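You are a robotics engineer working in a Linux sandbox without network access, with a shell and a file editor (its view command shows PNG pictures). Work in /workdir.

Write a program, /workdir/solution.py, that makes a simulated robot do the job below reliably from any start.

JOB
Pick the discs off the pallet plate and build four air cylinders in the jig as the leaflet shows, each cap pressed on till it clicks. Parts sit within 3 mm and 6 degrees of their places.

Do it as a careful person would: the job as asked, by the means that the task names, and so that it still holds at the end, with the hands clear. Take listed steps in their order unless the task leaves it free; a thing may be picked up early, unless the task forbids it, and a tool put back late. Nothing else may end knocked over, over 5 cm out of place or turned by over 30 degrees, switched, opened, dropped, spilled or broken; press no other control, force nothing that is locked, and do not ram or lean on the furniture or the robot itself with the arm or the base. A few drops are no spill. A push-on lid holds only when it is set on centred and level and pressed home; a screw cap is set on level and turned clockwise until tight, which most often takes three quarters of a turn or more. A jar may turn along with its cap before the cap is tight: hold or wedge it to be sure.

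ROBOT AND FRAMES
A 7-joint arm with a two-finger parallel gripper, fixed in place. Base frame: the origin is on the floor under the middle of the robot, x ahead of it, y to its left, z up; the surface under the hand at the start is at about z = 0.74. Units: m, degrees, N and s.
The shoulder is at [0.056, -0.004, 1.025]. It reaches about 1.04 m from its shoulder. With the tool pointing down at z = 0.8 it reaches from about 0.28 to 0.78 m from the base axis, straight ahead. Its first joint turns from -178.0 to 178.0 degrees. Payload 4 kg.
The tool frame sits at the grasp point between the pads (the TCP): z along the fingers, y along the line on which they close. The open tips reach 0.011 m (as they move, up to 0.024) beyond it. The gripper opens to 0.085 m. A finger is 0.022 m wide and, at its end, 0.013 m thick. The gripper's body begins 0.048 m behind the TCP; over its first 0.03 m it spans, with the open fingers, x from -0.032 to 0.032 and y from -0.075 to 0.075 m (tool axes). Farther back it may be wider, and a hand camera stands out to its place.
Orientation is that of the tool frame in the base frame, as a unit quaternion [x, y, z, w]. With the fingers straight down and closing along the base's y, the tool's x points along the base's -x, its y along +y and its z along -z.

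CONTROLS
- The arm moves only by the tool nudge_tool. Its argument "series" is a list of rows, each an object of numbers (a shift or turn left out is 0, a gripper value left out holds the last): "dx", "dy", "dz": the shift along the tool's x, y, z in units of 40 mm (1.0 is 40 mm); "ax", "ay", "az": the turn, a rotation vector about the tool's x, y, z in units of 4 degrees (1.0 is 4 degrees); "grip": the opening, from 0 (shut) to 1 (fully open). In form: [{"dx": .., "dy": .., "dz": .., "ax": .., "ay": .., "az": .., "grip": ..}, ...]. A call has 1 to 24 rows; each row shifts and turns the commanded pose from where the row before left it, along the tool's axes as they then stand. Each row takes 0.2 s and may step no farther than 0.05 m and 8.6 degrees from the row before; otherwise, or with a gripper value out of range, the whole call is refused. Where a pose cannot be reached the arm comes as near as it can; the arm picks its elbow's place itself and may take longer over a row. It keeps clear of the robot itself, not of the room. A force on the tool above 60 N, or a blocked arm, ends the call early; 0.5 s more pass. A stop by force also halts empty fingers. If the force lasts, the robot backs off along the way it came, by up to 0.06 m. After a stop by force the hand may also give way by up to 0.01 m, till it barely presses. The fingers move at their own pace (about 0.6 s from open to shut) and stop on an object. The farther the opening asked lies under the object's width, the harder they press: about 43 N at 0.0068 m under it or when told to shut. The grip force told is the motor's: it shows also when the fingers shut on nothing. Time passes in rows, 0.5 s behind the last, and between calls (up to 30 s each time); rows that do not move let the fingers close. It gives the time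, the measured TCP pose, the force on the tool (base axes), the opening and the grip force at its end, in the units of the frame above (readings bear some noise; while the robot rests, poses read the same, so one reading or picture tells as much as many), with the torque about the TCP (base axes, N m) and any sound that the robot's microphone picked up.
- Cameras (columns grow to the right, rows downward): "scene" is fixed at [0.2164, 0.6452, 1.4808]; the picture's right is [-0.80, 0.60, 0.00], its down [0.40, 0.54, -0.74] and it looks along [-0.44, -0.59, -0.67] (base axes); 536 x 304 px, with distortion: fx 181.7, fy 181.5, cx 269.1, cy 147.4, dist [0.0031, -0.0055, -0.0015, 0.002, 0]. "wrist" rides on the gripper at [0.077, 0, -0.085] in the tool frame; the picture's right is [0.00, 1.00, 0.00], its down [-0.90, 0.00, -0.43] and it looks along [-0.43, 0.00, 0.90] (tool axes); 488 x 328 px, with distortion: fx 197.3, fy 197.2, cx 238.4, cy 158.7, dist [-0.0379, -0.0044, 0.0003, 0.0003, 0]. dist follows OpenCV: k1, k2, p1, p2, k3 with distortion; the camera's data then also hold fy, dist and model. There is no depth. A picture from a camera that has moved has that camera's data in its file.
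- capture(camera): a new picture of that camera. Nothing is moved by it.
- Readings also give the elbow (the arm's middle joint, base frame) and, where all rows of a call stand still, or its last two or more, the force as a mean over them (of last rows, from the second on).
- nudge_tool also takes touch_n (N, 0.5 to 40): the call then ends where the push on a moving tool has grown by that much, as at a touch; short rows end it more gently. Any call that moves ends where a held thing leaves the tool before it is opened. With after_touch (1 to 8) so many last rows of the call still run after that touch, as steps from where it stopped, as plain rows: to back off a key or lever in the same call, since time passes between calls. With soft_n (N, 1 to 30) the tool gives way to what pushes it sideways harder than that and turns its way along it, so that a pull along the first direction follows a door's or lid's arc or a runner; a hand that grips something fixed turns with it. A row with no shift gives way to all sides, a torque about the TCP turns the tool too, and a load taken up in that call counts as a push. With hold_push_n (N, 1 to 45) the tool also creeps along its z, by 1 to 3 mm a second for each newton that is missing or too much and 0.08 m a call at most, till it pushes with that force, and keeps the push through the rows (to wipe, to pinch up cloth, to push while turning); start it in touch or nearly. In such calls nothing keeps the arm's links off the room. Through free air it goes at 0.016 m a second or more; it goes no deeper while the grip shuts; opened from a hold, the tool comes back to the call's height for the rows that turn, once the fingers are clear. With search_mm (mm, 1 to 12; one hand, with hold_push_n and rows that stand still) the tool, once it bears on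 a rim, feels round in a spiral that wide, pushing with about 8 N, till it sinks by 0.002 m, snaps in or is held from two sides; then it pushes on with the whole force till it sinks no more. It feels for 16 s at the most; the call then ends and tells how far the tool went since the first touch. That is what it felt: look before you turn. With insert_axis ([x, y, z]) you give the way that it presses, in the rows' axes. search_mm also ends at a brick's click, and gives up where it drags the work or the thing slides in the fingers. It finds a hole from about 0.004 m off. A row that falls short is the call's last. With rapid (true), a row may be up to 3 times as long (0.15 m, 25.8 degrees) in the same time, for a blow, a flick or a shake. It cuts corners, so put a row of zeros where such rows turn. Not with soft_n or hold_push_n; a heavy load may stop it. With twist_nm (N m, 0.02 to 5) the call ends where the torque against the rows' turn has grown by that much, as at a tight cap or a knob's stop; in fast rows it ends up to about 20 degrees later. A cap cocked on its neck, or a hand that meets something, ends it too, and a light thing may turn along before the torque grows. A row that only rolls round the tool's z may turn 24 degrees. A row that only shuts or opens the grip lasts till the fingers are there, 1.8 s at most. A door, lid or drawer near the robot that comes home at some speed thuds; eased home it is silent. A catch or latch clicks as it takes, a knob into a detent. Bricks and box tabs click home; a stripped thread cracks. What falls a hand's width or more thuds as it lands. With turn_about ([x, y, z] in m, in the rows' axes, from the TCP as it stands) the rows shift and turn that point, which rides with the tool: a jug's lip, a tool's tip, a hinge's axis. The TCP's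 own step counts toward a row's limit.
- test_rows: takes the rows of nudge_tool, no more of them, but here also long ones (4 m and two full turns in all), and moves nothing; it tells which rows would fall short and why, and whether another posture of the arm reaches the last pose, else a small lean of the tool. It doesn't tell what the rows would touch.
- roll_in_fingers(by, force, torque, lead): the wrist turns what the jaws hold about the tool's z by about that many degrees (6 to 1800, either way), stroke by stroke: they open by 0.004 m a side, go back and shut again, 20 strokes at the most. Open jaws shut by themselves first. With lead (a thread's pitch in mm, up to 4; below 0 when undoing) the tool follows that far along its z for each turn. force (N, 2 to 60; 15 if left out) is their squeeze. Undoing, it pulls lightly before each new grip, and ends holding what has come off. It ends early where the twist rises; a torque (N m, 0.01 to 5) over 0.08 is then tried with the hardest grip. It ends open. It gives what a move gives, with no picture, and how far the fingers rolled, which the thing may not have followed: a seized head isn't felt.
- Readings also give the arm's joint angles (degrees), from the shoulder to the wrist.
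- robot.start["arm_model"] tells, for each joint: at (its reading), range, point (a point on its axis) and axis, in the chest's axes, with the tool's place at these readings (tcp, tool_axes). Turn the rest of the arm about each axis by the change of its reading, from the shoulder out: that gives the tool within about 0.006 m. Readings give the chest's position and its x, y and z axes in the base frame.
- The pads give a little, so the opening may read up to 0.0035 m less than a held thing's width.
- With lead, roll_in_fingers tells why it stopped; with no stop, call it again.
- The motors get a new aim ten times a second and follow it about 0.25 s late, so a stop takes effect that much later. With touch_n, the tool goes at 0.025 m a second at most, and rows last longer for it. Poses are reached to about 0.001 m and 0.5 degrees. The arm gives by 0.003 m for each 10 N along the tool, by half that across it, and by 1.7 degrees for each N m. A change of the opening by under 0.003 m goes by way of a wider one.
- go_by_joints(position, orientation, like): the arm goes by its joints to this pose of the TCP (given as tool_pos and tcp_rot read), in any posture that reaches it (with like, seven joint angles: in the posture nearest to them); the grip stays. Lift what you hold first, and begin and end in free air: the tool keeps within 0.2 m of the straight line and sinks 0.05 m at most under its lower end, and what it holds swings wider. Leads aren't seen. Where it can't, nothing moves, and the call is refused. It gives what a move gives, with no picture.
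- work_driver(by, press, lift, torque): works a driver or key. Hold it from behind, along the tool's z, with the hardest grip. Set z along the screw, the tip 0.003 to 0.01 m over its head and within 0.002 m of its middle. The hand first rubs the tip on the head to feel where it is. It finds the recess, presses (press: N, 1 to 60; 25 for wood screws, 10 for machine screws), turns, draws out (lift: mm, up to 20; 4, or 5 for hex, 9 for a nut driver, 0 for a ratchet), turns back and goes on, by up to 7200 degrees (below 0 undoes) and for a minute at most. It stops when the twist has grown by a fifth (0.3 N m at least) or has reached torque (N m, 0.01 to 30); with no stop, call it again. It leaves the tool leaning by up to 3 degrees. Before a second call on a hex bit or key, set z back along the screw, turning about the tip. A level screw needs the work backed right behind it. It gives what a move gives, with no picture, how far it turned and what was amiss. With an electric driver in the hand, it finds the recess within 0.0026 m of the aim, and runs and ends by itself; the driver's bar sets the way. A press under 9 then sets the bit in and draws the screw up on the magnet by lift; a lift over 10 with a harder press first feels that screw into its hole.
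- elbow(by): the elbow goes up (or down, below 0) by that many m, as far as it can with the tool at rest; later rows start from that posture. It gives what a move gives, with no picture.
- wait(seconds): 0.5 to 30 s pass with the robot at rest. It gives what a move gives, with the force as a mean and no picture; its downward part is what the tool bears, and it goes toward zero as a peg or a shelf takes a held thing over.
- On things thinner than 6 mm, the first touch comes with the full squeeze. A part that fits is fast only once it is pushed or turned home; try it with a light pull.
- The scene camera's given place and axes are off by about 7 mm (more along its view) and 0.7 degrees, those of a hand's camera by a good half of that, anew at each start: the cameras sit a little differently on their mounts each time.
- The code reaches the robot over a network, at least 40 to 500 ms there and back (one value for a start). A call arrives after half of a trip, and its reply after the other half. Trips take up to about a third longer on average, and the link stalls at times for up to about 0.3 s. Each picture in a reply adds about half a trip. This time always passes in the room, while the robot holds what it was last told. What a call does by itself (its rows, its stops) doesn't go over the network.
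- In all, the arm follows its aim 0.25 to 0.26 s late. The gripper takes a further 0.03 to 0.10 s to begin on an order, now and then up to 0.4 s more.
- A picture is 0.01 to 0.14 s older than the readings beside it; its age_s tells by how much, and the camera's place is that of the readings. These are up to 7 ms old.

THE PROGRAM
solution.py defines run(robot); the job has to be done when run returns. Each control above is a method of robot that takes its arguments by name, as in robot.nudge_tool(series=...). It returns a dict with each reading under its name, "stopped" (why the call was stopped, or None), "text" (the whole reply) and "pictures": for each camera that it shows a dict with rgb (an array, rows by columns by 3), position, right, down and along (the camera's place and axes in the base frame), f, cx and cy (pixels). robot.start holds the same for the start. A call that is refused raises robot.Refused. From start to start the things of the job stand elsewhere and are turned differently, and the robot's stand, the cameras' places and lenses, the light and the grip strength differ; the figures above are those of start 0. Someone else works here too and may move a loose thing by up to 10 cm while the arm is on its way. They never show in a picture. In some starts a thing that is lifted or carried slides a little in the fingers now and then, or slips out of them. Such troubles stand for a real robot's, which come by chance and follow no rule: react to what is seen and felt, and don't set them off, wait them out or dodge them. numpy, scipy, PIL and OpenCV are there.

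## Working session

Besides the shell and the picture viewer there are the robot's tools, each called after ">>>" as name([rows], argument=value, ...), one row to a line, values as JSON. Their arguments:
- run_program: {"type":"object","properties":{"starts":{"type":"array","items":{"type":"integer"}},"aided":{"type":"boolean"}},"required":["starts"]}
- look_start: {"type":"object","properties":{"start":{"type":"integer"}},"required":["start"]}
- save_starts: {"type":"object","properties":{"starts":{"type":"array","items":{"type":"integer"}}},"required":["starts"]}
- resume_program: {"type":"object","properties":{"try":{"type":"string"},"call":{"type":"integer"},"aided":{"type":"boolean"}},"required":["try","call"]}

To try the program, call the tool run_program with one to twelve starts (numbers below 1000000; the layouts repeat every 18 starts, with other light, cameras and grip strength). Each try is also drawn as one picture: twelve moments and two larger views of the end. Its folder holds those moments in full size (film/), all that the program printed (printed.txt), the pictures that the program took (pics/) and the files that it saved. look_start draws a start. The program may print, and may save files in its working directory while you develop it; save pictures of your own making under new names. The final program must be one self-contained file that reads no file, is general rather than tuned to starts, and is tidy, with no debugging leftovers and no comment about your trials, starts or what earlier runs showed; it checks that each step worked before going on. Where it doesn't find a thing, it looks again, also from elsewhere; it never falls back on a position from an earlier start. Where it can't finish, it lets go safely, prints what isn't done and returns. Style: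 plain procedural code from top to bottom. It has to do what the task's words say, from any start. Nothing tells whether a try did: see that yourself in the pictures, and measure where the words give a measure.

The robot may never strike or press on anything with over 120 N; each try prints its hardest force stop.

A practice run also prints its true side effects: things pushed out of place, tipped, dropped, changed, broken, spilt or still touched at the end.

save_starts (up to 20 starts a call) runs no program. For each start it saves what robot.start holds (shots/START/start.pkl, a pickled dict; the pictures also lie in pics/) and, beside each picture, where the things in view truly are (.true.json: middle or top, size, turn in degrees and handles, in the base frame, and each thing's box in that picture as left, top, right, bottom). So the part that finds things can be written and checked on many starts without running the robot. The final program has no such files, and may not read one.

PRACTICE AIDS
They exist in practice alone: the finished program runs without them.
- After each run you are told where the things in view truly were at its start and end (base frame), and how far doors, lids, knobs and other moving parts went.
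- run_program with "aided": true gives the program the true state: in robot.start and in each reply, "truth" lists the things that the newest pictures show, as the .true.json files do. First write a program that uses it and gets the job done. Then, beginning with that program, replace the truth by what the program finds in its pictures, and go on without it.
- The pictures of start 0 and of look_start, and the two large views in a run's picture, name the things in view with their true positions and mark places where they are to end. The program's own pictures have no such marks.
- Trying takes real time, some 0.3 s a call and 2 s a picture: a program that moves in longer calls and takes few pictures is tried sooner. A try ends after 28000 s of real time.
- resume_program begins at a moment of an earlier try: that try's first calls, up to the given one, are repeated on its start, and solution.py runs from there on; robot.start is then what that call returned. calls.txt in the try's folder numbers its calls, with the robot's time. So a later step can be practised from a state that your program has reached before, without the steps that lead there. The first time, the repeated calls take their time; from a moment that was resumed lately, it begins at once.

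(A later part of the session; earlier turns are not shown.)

```bash
cd /workdir && cat dev/p3.py dev/p4.py
```

```text
BENCH = (-0.2, 0.42, -0.55, 0.55, TABLE)
PEGS = np.vstack([np.c_[grid([x], [-0.078, -0.026, 0.026, 0.078], [0.748]), [size] * 4]
                  for x, size in ((0.001, (0.0048, 0.006)), (0.064, (0.009, 0.011)), (0.064, (0.005, 0.016)))])
TRAY_LABELS = [(x - 0.005, x + 0.005, -0.026, 0.026) for x in (-0.088, -0.021, 0.032)]
TRAY_SCREWS = [(x - 0.004, x + 0.004, y - 0.004, y + 0.004) for x in (-0.093, 0.093) for y in (-0.103, 0.103)]
LEAFLET_SLOPE, LEAFLET_HALF, LEAFLET_DEPTH, LEAFLET_TOP = 1.88, 0.21, 0.2, 1.005


def sloped(points):
    return points + points[:, :1] * LEAFLET_SLOPE * UP


LEAFLET_EDGE = np.linspace(-0.19, 0.19, 9)
LEAFLET_LOOK = [(sloped(np.vstack([grid([0.001, 0.003], LEAFLET_EDGE, [TABLE]),
                                   grid([0.003, 0.01, 0.02, 0.04, 0.06], [-0.207, 0.207], [TABLE])])), 'green', -1),
                (grid([-0.003, -0.012], LEAFLET_EDGE, [TABLE]), 'green', 1),
                (grid([-0.003, 0.005], [-0.235, -0.22, -0.214, 0.214, 0.22, 0.235], [TABLE]), 'green', 1),
                (sloped(grid([0.002, 0.03, 0.06, 0.09], [-0.205, -0.07, 0.07, 0.205], [TABLE])), 'pale', 1)]

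MAP_CORNER, MAP_SHAPE, MAP_CELL = np.array([0.0, -0.9]), (1300, 1700), 0.001


def slab(x0, x1, y0, y1, z, step=0.002):
    return grid(np.linspace(x0, x1, int((x1 - x0) / step) + 2), np.linspace(y0, y1, int((y1 - y0) / step) + 2), [z])


def drum(radius, low, high):
    """Points on the surface of an upright cylinder."""
    turn = np.radians(np.arange(0, 360, 5))
    r, z = np.vstack([grid(np.linspace(0, radius, 12), [low, high]), grid([radius], np.linspace(low, high, 14))]).T
    return np.stack(np.broadcast_arrays(np.outer(r, np.cos(turn)), np.outer(r, np.sin(turn)), z[:, None]), -1).reshape(-1, 3)


def cells(points):
    index = np.rint((points[..., :2] - MAP_CORNER) / MAP_CELL).astype(int)
    return np.clip(index[..., 0], 0, MAP_SHAPE[0] - 1), np.clip(index[..., 1], 0, MAP_SHAPE[1] - 1)


def widened(heights, margin):
    size = 2 * round(margin / MAP_CELL) + 1
    return cv2.dilate(heights, cv2.getStructuringElement(cv2.MORPH_ELLIPSE if size < 16 else cv2.MORPH_RECT, (size, size)))


def painted(heights, points):
    heights = heights.copy()
    np.maximum.at(heights, cells(points), points[:, 2].astype(np.float32))
    return heights


def map_fixtures():
    """Height maps of the bench with the fixtures found so far, and the fixtures as convex pieces."""
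    pieces = {'jig': [slab(*JIG_BASE), slab(-0.076, 0.076, -0.076, 0.076, JIG_TOP)],
              'tray': [slab(*TRAY)] + [drum(radius, 0, tall) + (x, y, z) for x, y, z, radius, tall in PEGS]
              + [slab(*screw, TRAY[4]) for screw in TRAY_SCREWS],
              'pallet': [slab(*PALLET), slab(-0.05, 0.05, -0.115, 0.115, 0.748)],
              'leaflet': [np.minimum(sloped(slab(0, LEAFLET_DEPTH, -LEAFLET_HALF, LEAFLET_HALF, TABLE + 0.01)), LEAFLET_TOP)]}
    pieces = {name: [placed(piece, world[name]) for piece in group] for name, group in pieces.items() if name in world}
    limits = [slab(BENCH[1] if 'leaflet' in world else 0.16, 0.6, -0.7, 0.7, LEAFLET_TOP),
              slab(BENCH[0], BENCH[1], -0.85, BENCH[2] - 0.05, 0.8)]
    if 'pallet' not in world:
        limits.append(slab(-0.06, 0.14, 0.13, 0.38, 0.815))
    plates = pieces['jig'] + pieces.get('tray', [])[:1] + pieces.get('pallet', [])
    everything = sum(pieces.values(), [placed(np.vstack(limits), world['jig'])])
    for name, group in (('floor', plates), ('ground', everything)):
        heights = painted(np.full(MAP_SHAPE, TABLE, np.float32), np.vstack(group))
        world[name] = cv2.morphologyEx(heights, cv2.MORPH_CLOSE, np.ones((3, 3)))
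    for pocket in placed(POCKETS, world['jig']):
        hollow = level_grid(pocket, POCKET_RADIUS, MAP_CELL / 2)
        world['floor'][cells(hollow[np.linalg.norm(hollow - pocket, axis=-1) < POCKET_RADIUS])] = JIG_BASE[4]
    world['pieces'] = {name: [footed(piece) for piece in group[name == 'tray':]] for name, group in pieces.items()}


def footed(points):
    """A few of a piece's points, and the same ones down on what it stands on."""
    rim = points[cv2.convexHull(points[:, :2].astype(np.float32), returnPoints=False)[:, 0]]
    points = np.vstack([rim, points[::1 + len(points) // 500]])
    foot = TRAY[4] if np.ptp(points[:, :2], axis=0).max() < 0.08 else TABLE
    return np.vstack([points, points * [1, 1, 0] + foot * UP])


def hand_points(opening):
    """Points on the pads and points on the rest of the hand, in tool axes."""
    groups = []
    for block, step in zip(hand_blocks(opening), [(0.006, 0.007, 0.014)] * 2 + [(0.014, 0.014, 0.03)] * 4 + [(0.05,) * 3]):
        groups.append(grid(*[np.linspace(a, b, int(np.ceil(abs(b - a) / s)) + 1) for (a, b), s in zip(block, step)]))
    return np.vstack(groups[:2]), np.vstack(groups[2:])


def headroom(heights, points, pos, rot):
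    """For each pose, how far the tool's points could sink before they meet the map."""
    spots = pos[:, None] + points @ rot.transpose(0, 2, 1)
    return (spots[..., 2] - heights[cells(spots)]).min(1)


def obstacles(without=None):
    points = [surface(part) for part in world['parts'] if part is not without]
    return painted(world['ground'], np.vstack(points)) if points else world['ground']


def travel(robot, pos, rot, load=None):
    """Go to a pose by the lowest way that keeps the hand and its load clear."""
    heights = widened(obstacles(load), 0.012)
    points = np.vstack(hand_points(arm['opening']))
    if load:
        points = np.vstack([points, surface({**load, 'pose': load['in_hand']})[::17]])
    start, start_rot = arm['aim'], arm['aim_rot']
    spots, rots = path(start, start_rot, pos, rot, 0.01)
    effort = strain(spots, rots)
    bearable = max(effort[0], effort[-1], 0.7) + 0.05
    if abs(arm['joints'][2]) > 35:
        act(robot, 'elbow', by=0.3)
    if headroom(heights, points, spots, rots).min() > 0.015 and effort.max() < bearable:
        move(robot, pos, rot)
        return
    halfway = rots[len(rots) // 2]
    upright = tool_rotation(np.degrees(np.arctan2(halfway[0, 1], -halfway[1, 1])))
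    routes = []
    inward = min(start[0], pos[0], world['jig'][0] + 0.04)
    for via in ((start + pos) / 2, np.r_[inward, start[1:]], np.r_[inward, pos[1:]]):
        for via_rot in (halfway, upright, rot, start_rot):
            legs = [path(start, start_rot, via, via_rot, 0.01), path(via, via_rot, pos, rot, 0.01)]
            way, turns = (np.concatenate(pieces) for pieces in zip(*legs))
            level = (way[:, 2] - headroom(heights, points, way, turns)).max() + 0.012
            way[:, 2] = np.maximum(way[:, 2], level)
            cost = level + 0.0005 * len(way) + 2 * max(strain(way, turns).max() - bearable, 0)
            routes.append((cost, level, via, via_rot))
    _, level, via, via_rot = min(routes, key=lambda route: route[0])
    for spot, turn in ((start, start_rot), (via, via_rot), (pos, rot)):
        spot = np.r_[spot[:2], max(spot[2], level)]
        if np.abs(spot - arm['aim']).max() > 0.002 or np.abs(turn - arm['aim_rot']).max() > 0.01:
            move(robot, spot, turn)
    if level > pos[2] or np.abs(pos - arm['aim']).max() > 0.001:
        move(robot, pos, rot)


def look(robot, target, distance, earlier=(), yaw=None):
    """Take a picture of a point from a free pose, at an angle to the earlier views."""
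    options = grid(np.arange(-180, 180, 15), [-15, 0, 15, 30, 45, 60], [0, 0.3], [1, 1.25, 1.6])
    yaws, leans, offsets, stretch = options.T
    rot = tool_rotation(yaws, leans)
    sight = unit(np.stack([0 * offsets, -offsets, 1 + 0 * offsets], -1))
    toward = np.einsum('nij,nj->ni', rot @ arm['mount_rot'], sight)
    eyes = target - toward * (distance * stretch)[:, None]
    pos = eyes - rot @ (arm['mount_rot'] @ arm['mount_pos'])
    heights = obstacles()
    rays = target - toward[:, None] * np.linspace(0.035, distance, 40)[:, None]
    now = np.degrees(np.arctan2(arm['aim_rot'][1, 0], arm['aim_rot'][0, 0]))
    cost = (2 * strain(pos, rot) + 10 * (strain(pos, rot) > 0.8) + 2 * (stretch - 1) + np.abs(leans) / 90 + offsets / 2
            + np.abs(angle_between(-toward, UP) - 28) / 40
            + (np.abs(yaws - now) / 400 if yaw is None else np.abs(wrap(yaws - yaw)) / 45)
            + 5 * (rays[..., 2] < heights[cells(rays)]).any(1)
            + 100 * (headroom(widened(heights, 0.015), np.vstack(hand_points(arm['opening'])), pos, rot) < 0.016))
    for view in earlier:
        cost += 2 * ramp(angle_between(toward, unit(target - view['pos'])), 48, 0)
    best = cost.argmin()
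    if cost[best] >= 10:
        raise Trouble('no place to look from')
    travel(robot, pos[best], rot[best])
    return capture(robot)


SHAPES = {'disc': [(0.02, 0, 0.025)], 'short disc': [(0.02, 0, 0.022)],
          'piston': [(0.0145, 0, 0.006), (0.0048, 0.006, 0.031)], 'spring': [(0.0075, 0, 0.011)],
          'cap': [(0.0145, 0, 0.004), (0.02, 0.004, 0.008)]}


def frame(axis):
    """A rotation that turns z into the axis and leaves x level."""
    side = unit(np.cross(UP, axis)) if np.hypot(*axis[:2]) > 1e-6 else np.array([1.0, 0.0, 0.0])
    return np.column_stack([side, np.cross(axis, side), axis])


def surface(part):
    drums = SHAPES[part['shape']]
    points = np.vstack([drum(*piece) for piece in drums]) - drums[-1][2] / 2 * UP
    return part['pose'][:3] + points @ frame(part['pose'][3:]).T


# ---------------------------------------------------------------- parts

BORES = {'disc': (0.015, 0.025), 'short disc': (0.015, 0.022), 'spring': (0.0057, 0.011), 'cap': (0.0055, 0.008)}


def edge_table(shape):
    """Samples of a shape's edges as rows: radius, height, angle, which face (0 for a flank), length, is a bore."""
    drums, rows = SHAPES[shape], []
    rims = [(radius, z, face, 0) for radius, low, high in drums for z, face in ((low, -1), (high, 1))
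            if not any(other[0] > radius and z in other[1:] for other in drums)]
    if shape in BORES:
        rims.append((*BORES[shape], 1, 1))
    if shape in ('spring', 'cap'):
        rims.append((BORES[shape][0], 0, -1, 1))
    for radius, z, face, bore in rims:
        count = 32 if radius > 0.01 else 16
        rows += [(radius, z, 2 * np.pi * (k + 0.5) / count, face, 2 * np.pi * radius / count, bore) for k in range(count)]
    for radius, low, high in drums:
        count = int(np.ceil((high - low) / 0.003))
        rows += [(radius, low + (k + 0.5) * (high - low) / count, side, 0, (high - low) / count, 0)
                 for side in (-1, 1) for k in range(count)]
    return np.array(rows).T


EDGES = {shape: edge_table(shape).astype(np.float32) for shape in SHAPES}


def contour(shape, poses, origin, step):
    """A shape's edges as seen from a place: points just inside and outside, visible lengths, which are outline."""
    radius, z, angle, face, length, bore = EDGES[shape]
    middle = SHAPES[shape][-1][2] / 2
    axis, to_eye = unit(poses[:, 3:]), origin - poses[:, :3]
    front = unit(to_eye - dot(to_eye, axis)[:, None] * axis)
    basis = np.stack([front, np.cross(axis, front), axis], 1).astype(np.float32)
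    span, rise = (dot(to_eye, way)[:, None].astype(np.float32) for way in (front, axis))
    flank, above = face == 0, rise + middle - z
    angle = np.where(flank, angle * np.arccos(radius / np.maximum(span, radius)), angle)
    cos, sin = np.cos(angle), np.sin(angle)
    lean = span * cos - radius
    wall, lid = (lean > 0) & (bore == 0), face * above > 0
    seen = np.where(flank, span > radius, wall | lid)
    for other, low, high in SHAPES[shape]:
        t = (np.clip(z, low, high) - z) / (above + 1e-9)
        seen &= (t <= 0) | (np.hypot((1 - t) * radius * cos + t * span, (1 - t) * radius * sin) > other)
    size = np.where(flank, span, np.hypot(above, lean)) + 1e-9
    sign = np.sign(above - face * lean)
    outward, upward = np.where(flank, 1, sign * above / size), np.where(flank, 0, -sign * lean / size)
    inside, outside = (np.stack([(radius + d * outward) * cos, (radius + d * outward) * sin, z - middle + d * upward], -1)
                       @ basis + poses[:, None, :3].astype(np.float32) for d in (-step, step))
    return inside, outside, seen * length * size / np.hypot(span, rise), (flank | (wall != lid)) & (bore == 0)


def likeness(shape, cue, poses, views, width):
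    """How well the views show a part's edges, and its colour inside of them, at each pose."""
    total, weight = 0, 1e-9
    for view in views:
        origin = eye(view)[0]
        step = float(width * np.linalg.norm(poses[0, :3] - origin) / view['lens'][0])
        inside, outside, lengths, outer = contour(shape, poses, origin, step)
        inside, outside = project(view, inside), project(view, outside)
        inner, around = sample(view['shade'], inside), sample(view['shade'], outside)
        contrast = np.sqrt(dot(inner - around, inner - around))
        value = (contrast / (contrast + 0.04 + 0.09 * (inner + around)[..., 1]) - 0.25
                 + 0.5 * outer * (sample(view[cue], inside) - sample(view[cue], outside)))
        free = sample(view['free'], outside)
        total, weight = total + (lengths * free * value).sum(1), weight + max(free.mean(), 0.3)
    return total / weight / (4 * np.pi * max(SHAPES[shape])[0])


def depth_below(shape, axes):
    """How far a part's lowest point lies under its centre, for each direction of its axis."""
    drums, upward = SHAPES[shape], unit(axes)[..., 2]
    return np.max([radius * np.sqrt(1 - upward ** 2 + 1e-12) - (z - drums[-1][2] / 2) * upward
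                   for radius, low, high in drums for z in (low, high)], 0)


def fit_place(shape, cue, views, near, floor, reach, axis=UP):
    """The best pose of a part that rests on a floor with its axis as given, and its likeness."""
    def poses(spots):
        return np.c_[spots, np.tile(np.r_[floor + depth_below(shape, axis), axis], (len(spots), 1))]

    steps = np.linspace(-reach, reach, 2 * int(reach / 0.0015) + 1)
    seeds = near[:2] + grid(steps, steps)
    spot = seeds[likeness(shape, cue, poses(seeds), views, 1.5).argmax()]
    spot, value = evolve(lambda x: likeness(shape, cue, poses(x), views, 0.8),
                         spot + rng.normal(0, 0.001, (40, 2)), 0.0005, 6, 40)
    return poses(spot[None])[0], value


def fit_leaning(shape, cue, views, near, reach, floors):
    """The best pose of a part that rests in any attitude on one of the floors, and its likeness."""
    def score(poses, width):
        gaps = poses[:, 2] - depth_below(shape, poses[:, 3:]) - np.array(floors)[:, None]
        return (likeness(shape, cue, poses, views, width) + 20 * np.minimum(gaps.max(0), 0)
                - 20 * np.minimum(np.abs(gaps).min(0), 0.003) - 0.03 * (poses[:, 5] < -0.5))

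    axes = unit(rng.normal(size=(1000, 3)) + UP * rng.choice([0, 2, 6], (1000, 1)))
    seeds = np.c_[near[:2] + rng.normal(0, reach / 2, (1000, 2)), rng.choice(floors, 1000) + depth_below(shape, axes), axes]
    spread = np.repeat([0.0015, 0.15], 3)
    pose, _ = evolve(lambda x: score(x, 1.6), seeds, spread, 8, 200)
    pose[3:] = unit(pose[3:])
    pose, value = evolve(lambda x: score(x, 0.8), pose + rng.normal(size=(160, 6)) * spread / 2, spread / 4, 12, 80)
    return np.r_[pose[:3], unit(pose[3:])], value


def best_views(views, point, count=4):
    """The nearest of the views in which nothing hides a point."""
    ranked = []
    for view in views:
        ray = np.linspace(point + 0.02 * UP, view['pos'], 60)
        free = sample(view['free'], project(view, (point + 0.012 * RING)[None])).mean()
        if free > 0.7 and (ray[:, 2] > world['floor'][cells(ray)]).all() and (ray[8:, 2] > world['ground'][cells(ray[8:])]).all():
            ranked.append((np.linalg.norm(point - view['pos']) / free, len(ranked), view))
    return [view for _, _, view in sorted(ranked)[:count]]


def coil_axis(views, centre):
    """The direction of a spring's axis, from the stripes that its coils show in the views."""
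    axes, misfit = unit(rng.normal(size=(4000, 3))), 0
    patch = level_grid(np.zeros(3), 0.007, 0.00035)
    weight = np.exp(-dot(patch, patch) / 0.004 ** 2)
    for view in views:
        plane = frame(unit(centre - eye(view)[0]))
        detail = np.log(view['source'][0]['rgb'][..., 1].astype(np.float32) + 12)
        detail -= cv2.GaussianBlur(detail, (0, 0), 1.0)
        pixels = project(view, centre + patch @ plane.T).astype(np.float32)
        down, across = np.gradient(cv2.remap(detail, pixels, None, cv2.INTER_CUBIC))
        slope = down + 1j * across
        slope /= np.abs(slope) + 0.3 * np.abs(slope).mean() + 1e-9
        stripes = (weight * slope ** 2).sum() / ((weight * np.abs(slope) ** 2).sum() + 1e-9)
        misfit = misfit + np.abs(stripes - 0.7 * (axes @ plane @ [1, 1j, 0]) ** 2) ** 2
    return axes[misfit.argmin()]


def fit_part(shape, cue, views, near, reach):
    """A part of that shape near a point: upright, unless another attitude fits clearly better."""
    floors = np.unique(world['floor'][cells(near + np.vstack([0.022 * RING, 0.008 * RING]))]).astype(float)

    def resting(axis):
        return max((fit_place(shape, cue, views, near, floor, reach, axis) for floor in floors), key=lambda fit: fit[1])

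    pose, value = resting(UP)
    other, better = fit_leaning(shape, cue, views, near, reach, floors)
    least_tilt = 3
    if shape == 'spring':
        other[3:] *= np.sign(other[5])
        least_tilt, coils = 15, coil_axis(views, pose[:3])
        if abs(coils[2]) < 0.55:
            (pose, value), better = resting(unit(coils * [1, 1, 0])), 0
    if better > value + (0.04 if angle_between(other[3:], UP) > least_tilt else 0.1):
        pose, value = other, better
    return {'shape': shape, 'pose': pose, 'likeness': value}


def stains(views, cue, solids, region, radius):
    """Places in a region of the bench at which the views agree on a colour that the solids don't explain."""
    (x0, y0), (x1, y1) = region
    xs, ys = np.arange(x0, x1, 0.002), np.arange(y0, y1, 0.002)
    points = grid(xs, ys, [0]).reshape(len(xs), len(ys), 3)
    points[..., 2] = world['floor'][cells(points)] + 0.005
    votes, seen, most = 0, 0, 1e-6
    for view in views:
        pixels = project(view, points.astype(np.float32))
        weight = np.linalg.norm(points - view['pos'], axis=-1) ** -3
        mask = weight * sample(view['free'] * (1 - covered(view, solids)), pixels)
        votes, seen = votes + mask * sample(view[cue], pixels), seen + mask
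        most = most + weight * sample(view['free'], pixels)
    votes, seen = (cv2.GaussianBlur(layer / most, (0, 0), radius / 0.004) for layer in (votes, seen))
    share = votes / (seen + 0.1) * on_bench(points)
    size = 2 * int(radius / 0.002) + 1
    peaks = (share > 0.3) & (share == cv2.dilate(share, np.ones((size, size))))
    order = np.argsort(-share[peaks])
    return zip(points[peaks][order], share[peaks][order])


def on_bench(points, margin=0.012):
    x, y, yaw = world['jig']
    local = (points - [x, y, 0]) @ Rotation.from_rotvec(yaw * UP, degrees=True).as_matrix()
    return ((local[..., :2] > np.add(BENCH[0:3:2], margin)) & (local[..., :2] < np.subtract(BENCH[1:4:2], margin))).all(-1)
```

```bash
cd /workdir && cat dev/p5.py dev/dbg.py
```

```text
NESTS = grid([-0.031, 0.031], [-0.063, 0.063], [0.786])
STEPS = {'disc': 0, 'short disc': 0, 'piston': 1, 'spring': 2, 'cap': 3}
CUES = {'red': 'red', 'black': 'black', 'silver': 'plain', 'blue': 'blue'}


def height(shape):
    return SHAPES[shape][-1][2]


def tint(shape, pose, views):
    """Whether a disc or piston at that pose is red, black or silver."""
    inside = np.outer(np.linspace(-0.004, 0.008, 5), pose[3:]) if shape == 'piston' else 0.014 * RING @ frame(pose[3:]).T
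    red, green, _ = np.median([sample(view['tone'], project(view, pose[:3] + inside[None]))[0] for view in views], (0, 1))
    return 'red' if red - green > 0.35 else 'black' if green < (4.25 if shape == 'piston' else 3.9) else 'silver'


def overlap(part, other):
    """Whether a part can't be there beside another one."""
    reach = max(SHAPES[part['shape']][0][0], SHAPES[other['shape']][0][0])
    return (np.linalg.norm(part['pose'][:2] - other['pose'][:2]) < reach
            and ('built' not in other or STEPS[other['shape']] == STEPS[part['shape']]))


def disc_shape(colour):
    return 'short disc' if colour == 'black' else 'disc'


def pallet_discs(views, region, reach):
    """The discs that seem to stand on the pallet, within reach of its nests."""
    found = []
    for nest in placed(NESTS, world['pallet']):
        close = best_views(views, nest + 0.02 * UP)
        if close and (region[0] - reach < nest[:2]).all() and (nest[:2] < region[1] + reach).all():
            pose = max((fit_place('disc', cue, close, nest, nest[2], reach) for cue in ('red', 'black', 'plain')),
                       key=lambda fit: fit[1])[0]
            colour = tint('disc', pose, close)
            floor = nest[2] if np.linalg.norm(pose[:2] - nest[:2]) < 0.005 else PALLET[4]
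            pose, value = fit_place(disc_shape(colour), CUES[colour], close, pose, floor, 0.003)
            found.append({'shape': disc_shape(colour), 'colour': colour, 'pose': pose, 'likeness': value})
    return found


def find_parts(views, region, on_jig=False):
    """Replace what is known of the loose parts in a region by what the views show."""
    low, high = np.array(region)
    parts = [part for part in world['parts'] if 'built' in part
             or (part['pose'][:2] < low + 0.01).any() or (part['pose'][:2] > high - 0.01).any()]

    def add(candidates, least):
        for part in sorted(candidates, key=lambda part: -part['likeness']):
            if part['likeness'] > least and not any(overlap(part, other) for other in parts):
                parts.append(part)

    def spots(cue, radius):
        if cue == 'odd':
            fixtures = [name for name in world['pieces'] if not (on_jig and name == 'jig')]
            known = [part for part in parts if not (on_jig and 'built' in part)]
        else:
            fixtures, known = ['leaflet'], [part for part in parts if part['colour'] == cue]
        solids = [piece for name in fixtures for piece in world['pieces'][name]] + [surface(part)[::7] for part in known]
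        return [(spot, share, best_views(views, spot)) for spot, share in stains(views, cue, solids, region, radius)
                if best_views(views, spot)]

    def disc_missing():
        return sum(STEPS[part['shape']] == 0 for part in parts) < 4

    for reach, least in ((0.005, 0.17), (0.045, 0.21)):
        if disc_missing() and (reach < 0.01 or world['disc_lost']):
            add(pallet_discs(views, (low, high), reach), least)
    for shape, colour in (('cap', 'blue'), ('disc', 'red')):
        add([{**fit_part(shape, colour, close, spot, 0.008), 'colour': colour} for spot, _, close in spots(colour, 0.02)], 0.22)
    for spot, share, close in spots('odd', 0.02) if disc_missing() else []:
        colour = tint('disc', np.r_[spot + 0.007 * UP, UP], close)
        if share > 0.45:
            add([{**fit_part(disc_shape(colour), 'odd', close, spot, 0.01), 'colour': colour, 'share': share}], 0.25)
    candidates = []
    for spot, share, close in spots('odd', 0.008):
        if np.linalg.norm(placed(PEGS[:, :3], world['tray'])[:, :2] - spot[:2], axis=1).min() < 0.006:
            continue
        piston = fit_part('piston', 'odd', close, spot, 0.008)
        candidates.append({**piston, 'colour': tint('piston', piston['pose'], close), 'share': share})
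        if share > 0.55 and piston['likeness'] < 0.3:
            spring = fit_part('spring', 'odd', close, spot, 0.005)
            candidates.append({**spring, 'colour': 'silver', 'share': share,
                               'likeness': spring['likeness'] + min(share - 0.78, 0) / 2})
    add([part for part in candidates if part['colour'] != 'red'], 0.19)
    world['parts'] = parts


def changes(view, earlier):
    """Where a view of the jig differs from an earlier one from the same place."""
    corners = level_grid(np.r_[world['jig'][:2], JIG_TOP + 0.01], 0.06, 0.06).reshape(-1, 3)
    warp = cv2.findHomography(project(earlier, corners), project(view, corners))[0]
    before = cv2.warpPerspective(earlier['tone'], warp, view['free'].shape[::-1], borderMode=cv2.BORDER_REPLICATE)
    before += np.median((view['tone'] - before)[covered(view, world['pieces']['jig']) > 0], 0)
    square = np.ones((3, 3))
    excess = np.maximum(view['tone'] - cv2.dilate(before, square), cv2.erode(before, square) - view['tone']).max(2)
    return cv2.morphologyEx(ramp(excess, 0.05, 0.15), cv2.MORPH_CLOSE, square)


def bench_point(x, y):
    """A point on the bench, given from the middle of the jig."""
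    return placed([(x, y, 0.755)], world['jig'])[0]


def pictures(robot, stops, distance):
    """Views of points (x, y from the jig, camera's yaw), as far as they can be had."""
    views = []
    for x, y, yaw in stops:
        try:
            views.append(look(robot, bench_point(x, y), distance, yaw=yaw))
        except Trouble:
            regain(robot)
    return views


def look_round(robot, target, distance, count):
    """Views of a point from several sides."""
    views = []
    for _ in range(count):
        views.append(look(robot, target, distance, views))
    return views


def locate(robot, name, marks, views, region, stops):
    """Find a fixture in the views, or else in further ones."""
    for attempt in range(4):
        pose, value = find_fixture(views, marks, region)
        if value > 0.55:
            world[name] = pose
            return
        views += pictures(robot, stops + rng.normal(0, [0.04, 0.1, 25], (len(stops), 3)), 0.3)
    raise Trouble(f'the {name} was not found')


def find_jig(robot):
    """Find the jig from high up, then set the camera's mount right on views of it from all round."""
    views = []
    for shift, yaw in ((0, -90), (0, 90), (0.2, 90), (-0.2, -90), (0.2, -60), (-0.2, 60)):
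        move(robot, HOME + [0, shift, 0], tool_rotation(yaw))
        views.append(capture(robot))
        world['jig'], value = find_fixture(views, JIG_LOOK, ([0.3, -0.35, -30], [0.85, 0.35, 30]))
        if len(views) > 1 and value > 0.42:
            break
    else:
        raise Trouble('the jig was not found')
    map_fixtures()
    for attempt in range(3):
        views = [look(robot, bench_point(0, 0), distance + 0.02 * attempt, yaw=yaw)
                 for yaw, distance in ((90, 0.27), (115, 0.19), (50, 0.19), (0, 0.19), (-60, 0.27), (-115, 0.19))]
        if calibrate(views):
            world['before'] = [views[k] for k in (1, 3, 5)]
            return views
    raise Trouble('the views of the jig do not agree')


def survey(robot):
    """Find the fixtures and the parts."""
    near_strip = np.array([(-0.03, -0.44, 90), (-0.03, -0.29, 90), (-0.05, -0.14, 90), (-0.03, 0.13, 90), (0.03, 0.28, 90)])
    views = find_jig(robot) + pictures(robot, near_strip, 0.25)
    jig = world['jig']
    around = jig - [0.3, 0.6, 30], jig + [0.4, 0.6, 30]
    locate(robot, 'tray', TRAY_LOOK, views, around, near_strip[:3])
    locate(robot, 'pallet', PALLET_LOOK, views, around, near_strip[3:])
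    locate(robot, 'leaflet', LEAFLET_LOOK, views, (jig + [0.1, -0.3, -20], jig + [0.35, 0.3, 20]), near_strip[2:])
    map_fixtures()
    views = [make_view(*view['source']) for view in views]
    views += pictures(robot, [(0.1, 0.1, -90), (0.1, -0.12, -90), (0.05, -0.26, -90), (0.05, -0.4, -90),
                              (0.27, -0.3, -30), (0.27, -0.45, 30)], 0.24)
    find_parts(views, (jig[:2] + BENCH[0:3:2], jig[:2] + [BENCH[1], 0.4]))


def search_bench(robot):
    """Look over the whole bench anew, from other places than before."""
    stops = [(x, y, yaw) for yaw, x, ys in ((90, -0.08, (-0.45, -0.3, -0.15, 0.05, 0.25, 0.45)), (-90, 0.1, (0.45, 0.25, 0.05, -0.15, -0.3, -0.45)))
             for y in ys] + [(0.28, -0.3, -30), (0.28, -0.45, 30), (0.28, 0.42, 0)]
    views = pictures(robot, stops + rng.normal(0, [0.02, 0.03, 20], (len(stops), 3)), 0.23)
    find_parts(views, (world['jig'][:2] + BENCH[0:3:2], world['jig'][:2] + BENCH[1:4:2]))


def search_near(robot, point, distance, half, count=3):
    """Look at a place from several sides and find the parts round it."""
    find_parts(look_round(robot, point, distance, count), (point[:2] - half, point[:2] + half))


# ======== development logging (not part of the final program)
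import pickle, time, traceback
LOG = open('log.txt', 'w'); CAP = 1300; WALL = {}; T0 = time.time(); CALLS = []; DUMP = []; TRUTH = []
def log(*a):
    print('%4d' % len(CALLS), *a, file=LOG, flush=True)
LAST = ['']; HEARD = []
_print = print
def print(*a, **k):
    if 'file' not in k: LAST.append(str(a[0])); log('PRINT', str(a[0])[:90])
    if 'file' in k or not str(a[0]).startswith('cylinder'): _print(*a, **k)
def mm(v):
    return (np.array(v) * 1000).round(1).tolist()
NM = {'cylinder disc': 'disc', 'rod piston': 'piston', 'cylinder cap': 'cap', 'return spring': 'spring'}
def true_of(part, centre=None):
    centre = part['pose'][:3] if centre is None else centre
    C = [t for t in TRUTH if t['name'] in NM and NM[t['name']] in part['shape']]
    if not C: return ''
    t = min(C, key=lambda t: np.linalg.norm(t['centre'] - centre))
    return ' err%s T%d' % (mm(centre - t['centre']), t['tilt'])
def desc(p):
    return '%s %s %s T%d L%.2f%s' % (p['colour'], p['shape'], np.rint((p['pose'][:3] - [*world['jig'][:2], TABLE]) * 1000).astype(int).tolist(), angle_between(p['pose'][3:], UP), p['likeness'], '/%.2f' % p['share'] if 'share' in p else '')
DROPS = 0.45; DROP = {'plan': None, 'done': set()}; drng = np.random.default_rng(int(time.time() * 1000) % 100000)
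def inject(r, name, k):
    p = arm.get('load')
    if name != 'nudge_tool' or not p or DROP['plan'] is None or 'dx' not in k['series'][0]: return None
    pos, rot = arm['pos'].copy(), arm['rot'].copy()
    for i, row in enumerate(k['series']):
        pos = pos + rot @ np.array([row['dx'], row['dy'], row['dz']]) * 0.04
        rot = rot @ Rotation.from_rotvec(np.array([row['ax'], row['ay'], row['az']]) * 4, degrees=True).as_matrix()
        if np.linalg.norm(pos[:2] - DROP['plan'][0]) <= DROP['plan'][1]:
            w = 2 * HANDLES[p['shape']][0]; DROP['plan'] = None
            rows = [dict(x) for x in k['series'][:i + 1]]
            rows[max(i - 1, 0)]['grip'] = (w + 0.004) / 0.085
            r.nudge_tool(series=rows + [{}])
            reply = r.nudge_tool(series=[{'grip': (w - 0.0075) / 0.085}])
            log('INJECTED DROP', p['colour'], p['shape'], np.rint((np.array(reply['tool_pos']) - [*world['jig'][:2], TABLE]) * 1000).tolist())
            return {**reply, 'stopped': 'the held thing left the tool (injected)'}
def plan_drop(robot, p, n):
    log('fit', p['shape'], n + 1); DROP['plan'] = None
    if (world['step'], n) not in DROP['done'] and drng.random() < DROPS:
        DROP['done'].add((world['step'], n)); d = np.linalg.norm(arm['pos'][:2] - middle_of(n))
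        DROP['plan'] = middle_of(n), max(d * drng.random() ** 2.5, 0.004)
class Proxy:
    def __init__(s, r): s.r = r; s.start = r.start; s.Refused = r.Refused
    def __getattr__(s, name):
        def call(**k):
            if len(CALLS) > CAP: raise RuntimeError('call cap')
            t0 = time.time(); reply = inject(s.r, name, k) or getattr(s.r, name)(**k); WALL[name] = WALL.get(name, 0) + time.time() - t0
            if name == 'elbow': log('    elbow', np.round(CALLS[-1][2]['joint angles'] or 0).tolist(), '->', np.round(reply['joint angles']).tolist())
            if name == 'capture' and 'truth' in reply:
                T = reply['truth']; TRUTH[:] = T['things'] if isinstance(T, dict) else T
            CALLS.append((name, k, {key: reply.get(key) for key in ('tool_pos', 'tcp_rot', 'ft_force', 'grip_width', 'stopped', 'joint angles', 'time_s')}))
            H = [l for l in reply['text'].split('\n') if l.startswith('heard')]
            if H: log('   ', H); HEARD.extend(H)
            if reply.get('stopped'): log('    stop:', 'touch' if 'as much as was asked' in reply['stopped'] else reply['stopped'][:200], mm(reply['tool_pos']), reply['ft_force'], mm(reply['grip_width']))
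            if 'search_mm' in k: log('    search:', reply['text'][:600].replace('\n', ' | '))
            return reply
        return call
def wrap_fn(name, before=None, after=None):
    fn = globals()[name]
    def w(*a, **k):
        if before: before(*a, **k)
        t = time.process_time(); r = fn(*a, **k)
        if after: after(r, time.process_time() - t, *a, **k)
        return r
    globals()[name] = w
def raw(views): return [dict(zip(('picture', 'pos', 'opening'), v['source'])) for v in views]
def after_find(r, t, views, region, on_jig=False):
    low, high = region
    log('find %dviews %.0fs:' % (len(views), t), ' | '.join(desc(p) for p in loose_parts() if (p['pose'][:2] > low).all() and (p['pose'][:2] < high).all()))
def before_find(views, region, on_jig=False):
    if on_jig: return
    DUMP.append(dict(kind='find', call=len(CALLS), views=raw(views), region=region, parts=[dict(p) for p in world['parts']], truth=list(TRUTH)))
wrap_fn('find_parts', before_find, after_find)
wrap_fn('calibrate', None, lambda r, t, v: log('calibrate', r, mm(arm['mount_error']), mm(world['jig'][:2]), round(world['jig'][2], 2), np.round(arm.get('dbg', [0, 0])[1:], 2)))
wrap_fn('plan_grasp', None, lambda g, t, p, d: log('grasp', desc(p) + true_of(p), '->', g and 'cost %.1f direct %d bite %.1f open %.0f yaw %d lean %d roll %d (%.1fs)' % (g['cost'], g['direct'], g['bite'] * 1e3, g['opening'] * 1e3, np.degrees(np.arctan2(g['rot'][1, 0], g['rot'][0, 0])), np.degrees(np.arcsin(g['rot'][2, 0])), np.degrees(np.arcsin(g['rot'][2, 1])), t)))
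wrap_fn('pick', None, lambda r, t, robot, p, g: log('picked width', mm(arm['opening']), 'in hand', mm(p['in_hand'][:3]), 'joints', arm['joints'].round().tolist()))
wrap_fn('set_down', None, lambda r, t, robot, p: log('set down', desc(p)))
wrap_fn('fit', plan_drop, lambda r, t, robot, p, n: log('FITTED', desc(p)))
wrap_fn('press_cap', None, lambda r, t, robot, n: log('PRESSED', r, sum('snap' in l for l in HEARD), [(mm(c[2]['tool_pos'][2] - tip_depth(0.017) - 0.008), c[2]['ft_force'][2]) for c in CALLS[-9:] if c[2]['ft_force'] and c[2]['ft_force'][2] > 3]))
wrap_fn('recover', lambda robot: log('TROUBLE', LAST[-1][:60], mm(arm['pos']), mm(arm['opening']), arm['joints'].round().tolist()))
wrap_fn('search_bench', lambda robot: log('SEARCH BENCH'))
def after_check(views, t, robot):
    log('   tests', ' '.join('%d%s%s %.2f/%.2f %s' % (n + 1, s[:2], '*' * b, v, e, c[0] if isinstance(c, str) else c) for n, s, b, v, e, c in world['dbg'])); world['dbg'].clear()
    DUMP.append(dict(kind='check', step=world['step'], before=raw(world['before']), call=len(CALLS), views=raw(views), parts=[dict(p) for p in world['parts']], truth=list(TRUTH)))
    log('check', ' | '.join('L%.2f' % s[0]['likeness'] + true_of(s[0]) for s in world['stacks'] if s))
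wrap_fn('check_jig', None, after_check)
_move = move
def move(robot, pos, rot=None, step=0.04, touch=None):
    p = arm.get('load')
    if HOVER and p and touch and TRUTH:
        v = capture(robot); c = arm['pos'] + arm['rot'] @ p['in_hand'][:3]
        C = [t for t in TRUTH if t['name'] in NM and NM[t['name']] in p['shape']]
        t = min(C, key=lambda t: np.linalg.norm(t['centre'] - c)) if C else None
        if t: log('    hover: held true-believed (tool)', mm((t['centre'] - c) @ arm['rot']), 'T', t['tilt'], 'arm err', mm((arm['pos'] - pos)[:2]), 'true-target', mm((t['centre'] - (pos + arm['rot'] @ p['in_hand'][:3]))[:2]))
        DUMP.append(dict(kind='hover', call=len(CALLS), views=raw([v]), part=dict(p), truth=list(TRUTH), rot=arm['rot'], parts=[dict(p) for p in world['parts']]))
    return _move(robot, pos, rot, step, touch)
HOVER = False; PULL = True
def pull(robot, number):
    grip(robot, 0.047); c = middle_of(number)
    rot = level_turn(np.r_[c, 0.8], 0.047, world['stacks'][number]); z = rim_of(number) + 0.001 + tip_depth(0.04)
    travel(robot, np.r_[c, z + 0.03], rot); move(robot, np.r_[c, z], rot, 0.003, touch=3)
    grip(robot, 0.036); tag = 'tips %.1f w %s' % ((arm['pos'][2] - tip_depth(0.04)) * 1e3, mm(arm['opening']))
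    move(robot, np.r_[c, z + 0.003], rot, 0.001); capture(robot)
    log('PULL', number + 1, tag, [(t['name'].split()[1], t['foot_top_z'][0]) for t in TRUTH if t['name'] in NM and np.linalg.norm(t['centre'][:2] - c) < 0.02])
    move(robot, np.r_[c, z], rot, 0.002); grip(robot, 0.052); regain(robot)
_run = run
def run(robot):
    try:
        robot = Proxy(robot); _run(robot)
        if PULL:
            for n in range(4):
                if len(world['stacks'][n]) == 4: pull(robot, n)
    except Exception:
        log(traceback.format_exc()); print('CRASH', traceback.format_exc()[-300:])
    log('END cpu %.0f' % time.process_time(), 'time', CALLS[-1][2]['time_s'], 'wall', round(time.time() - T0), {k: (round(v), sum(c[0] == k for c in CALLS)) for k, v in WALL.items()})
    pickle.dump(dict(calls=CALLS, dump=DUMP, world={k: world.get(k) for k in ('jig', 'tray', 'pallet', 'leaflet')},
                     arm={k: arm.get(k) for k in ('mount_pos', 'mount_rot', 'mount_error', 'cast')}), open('dump.pkl', 'wb'))
```

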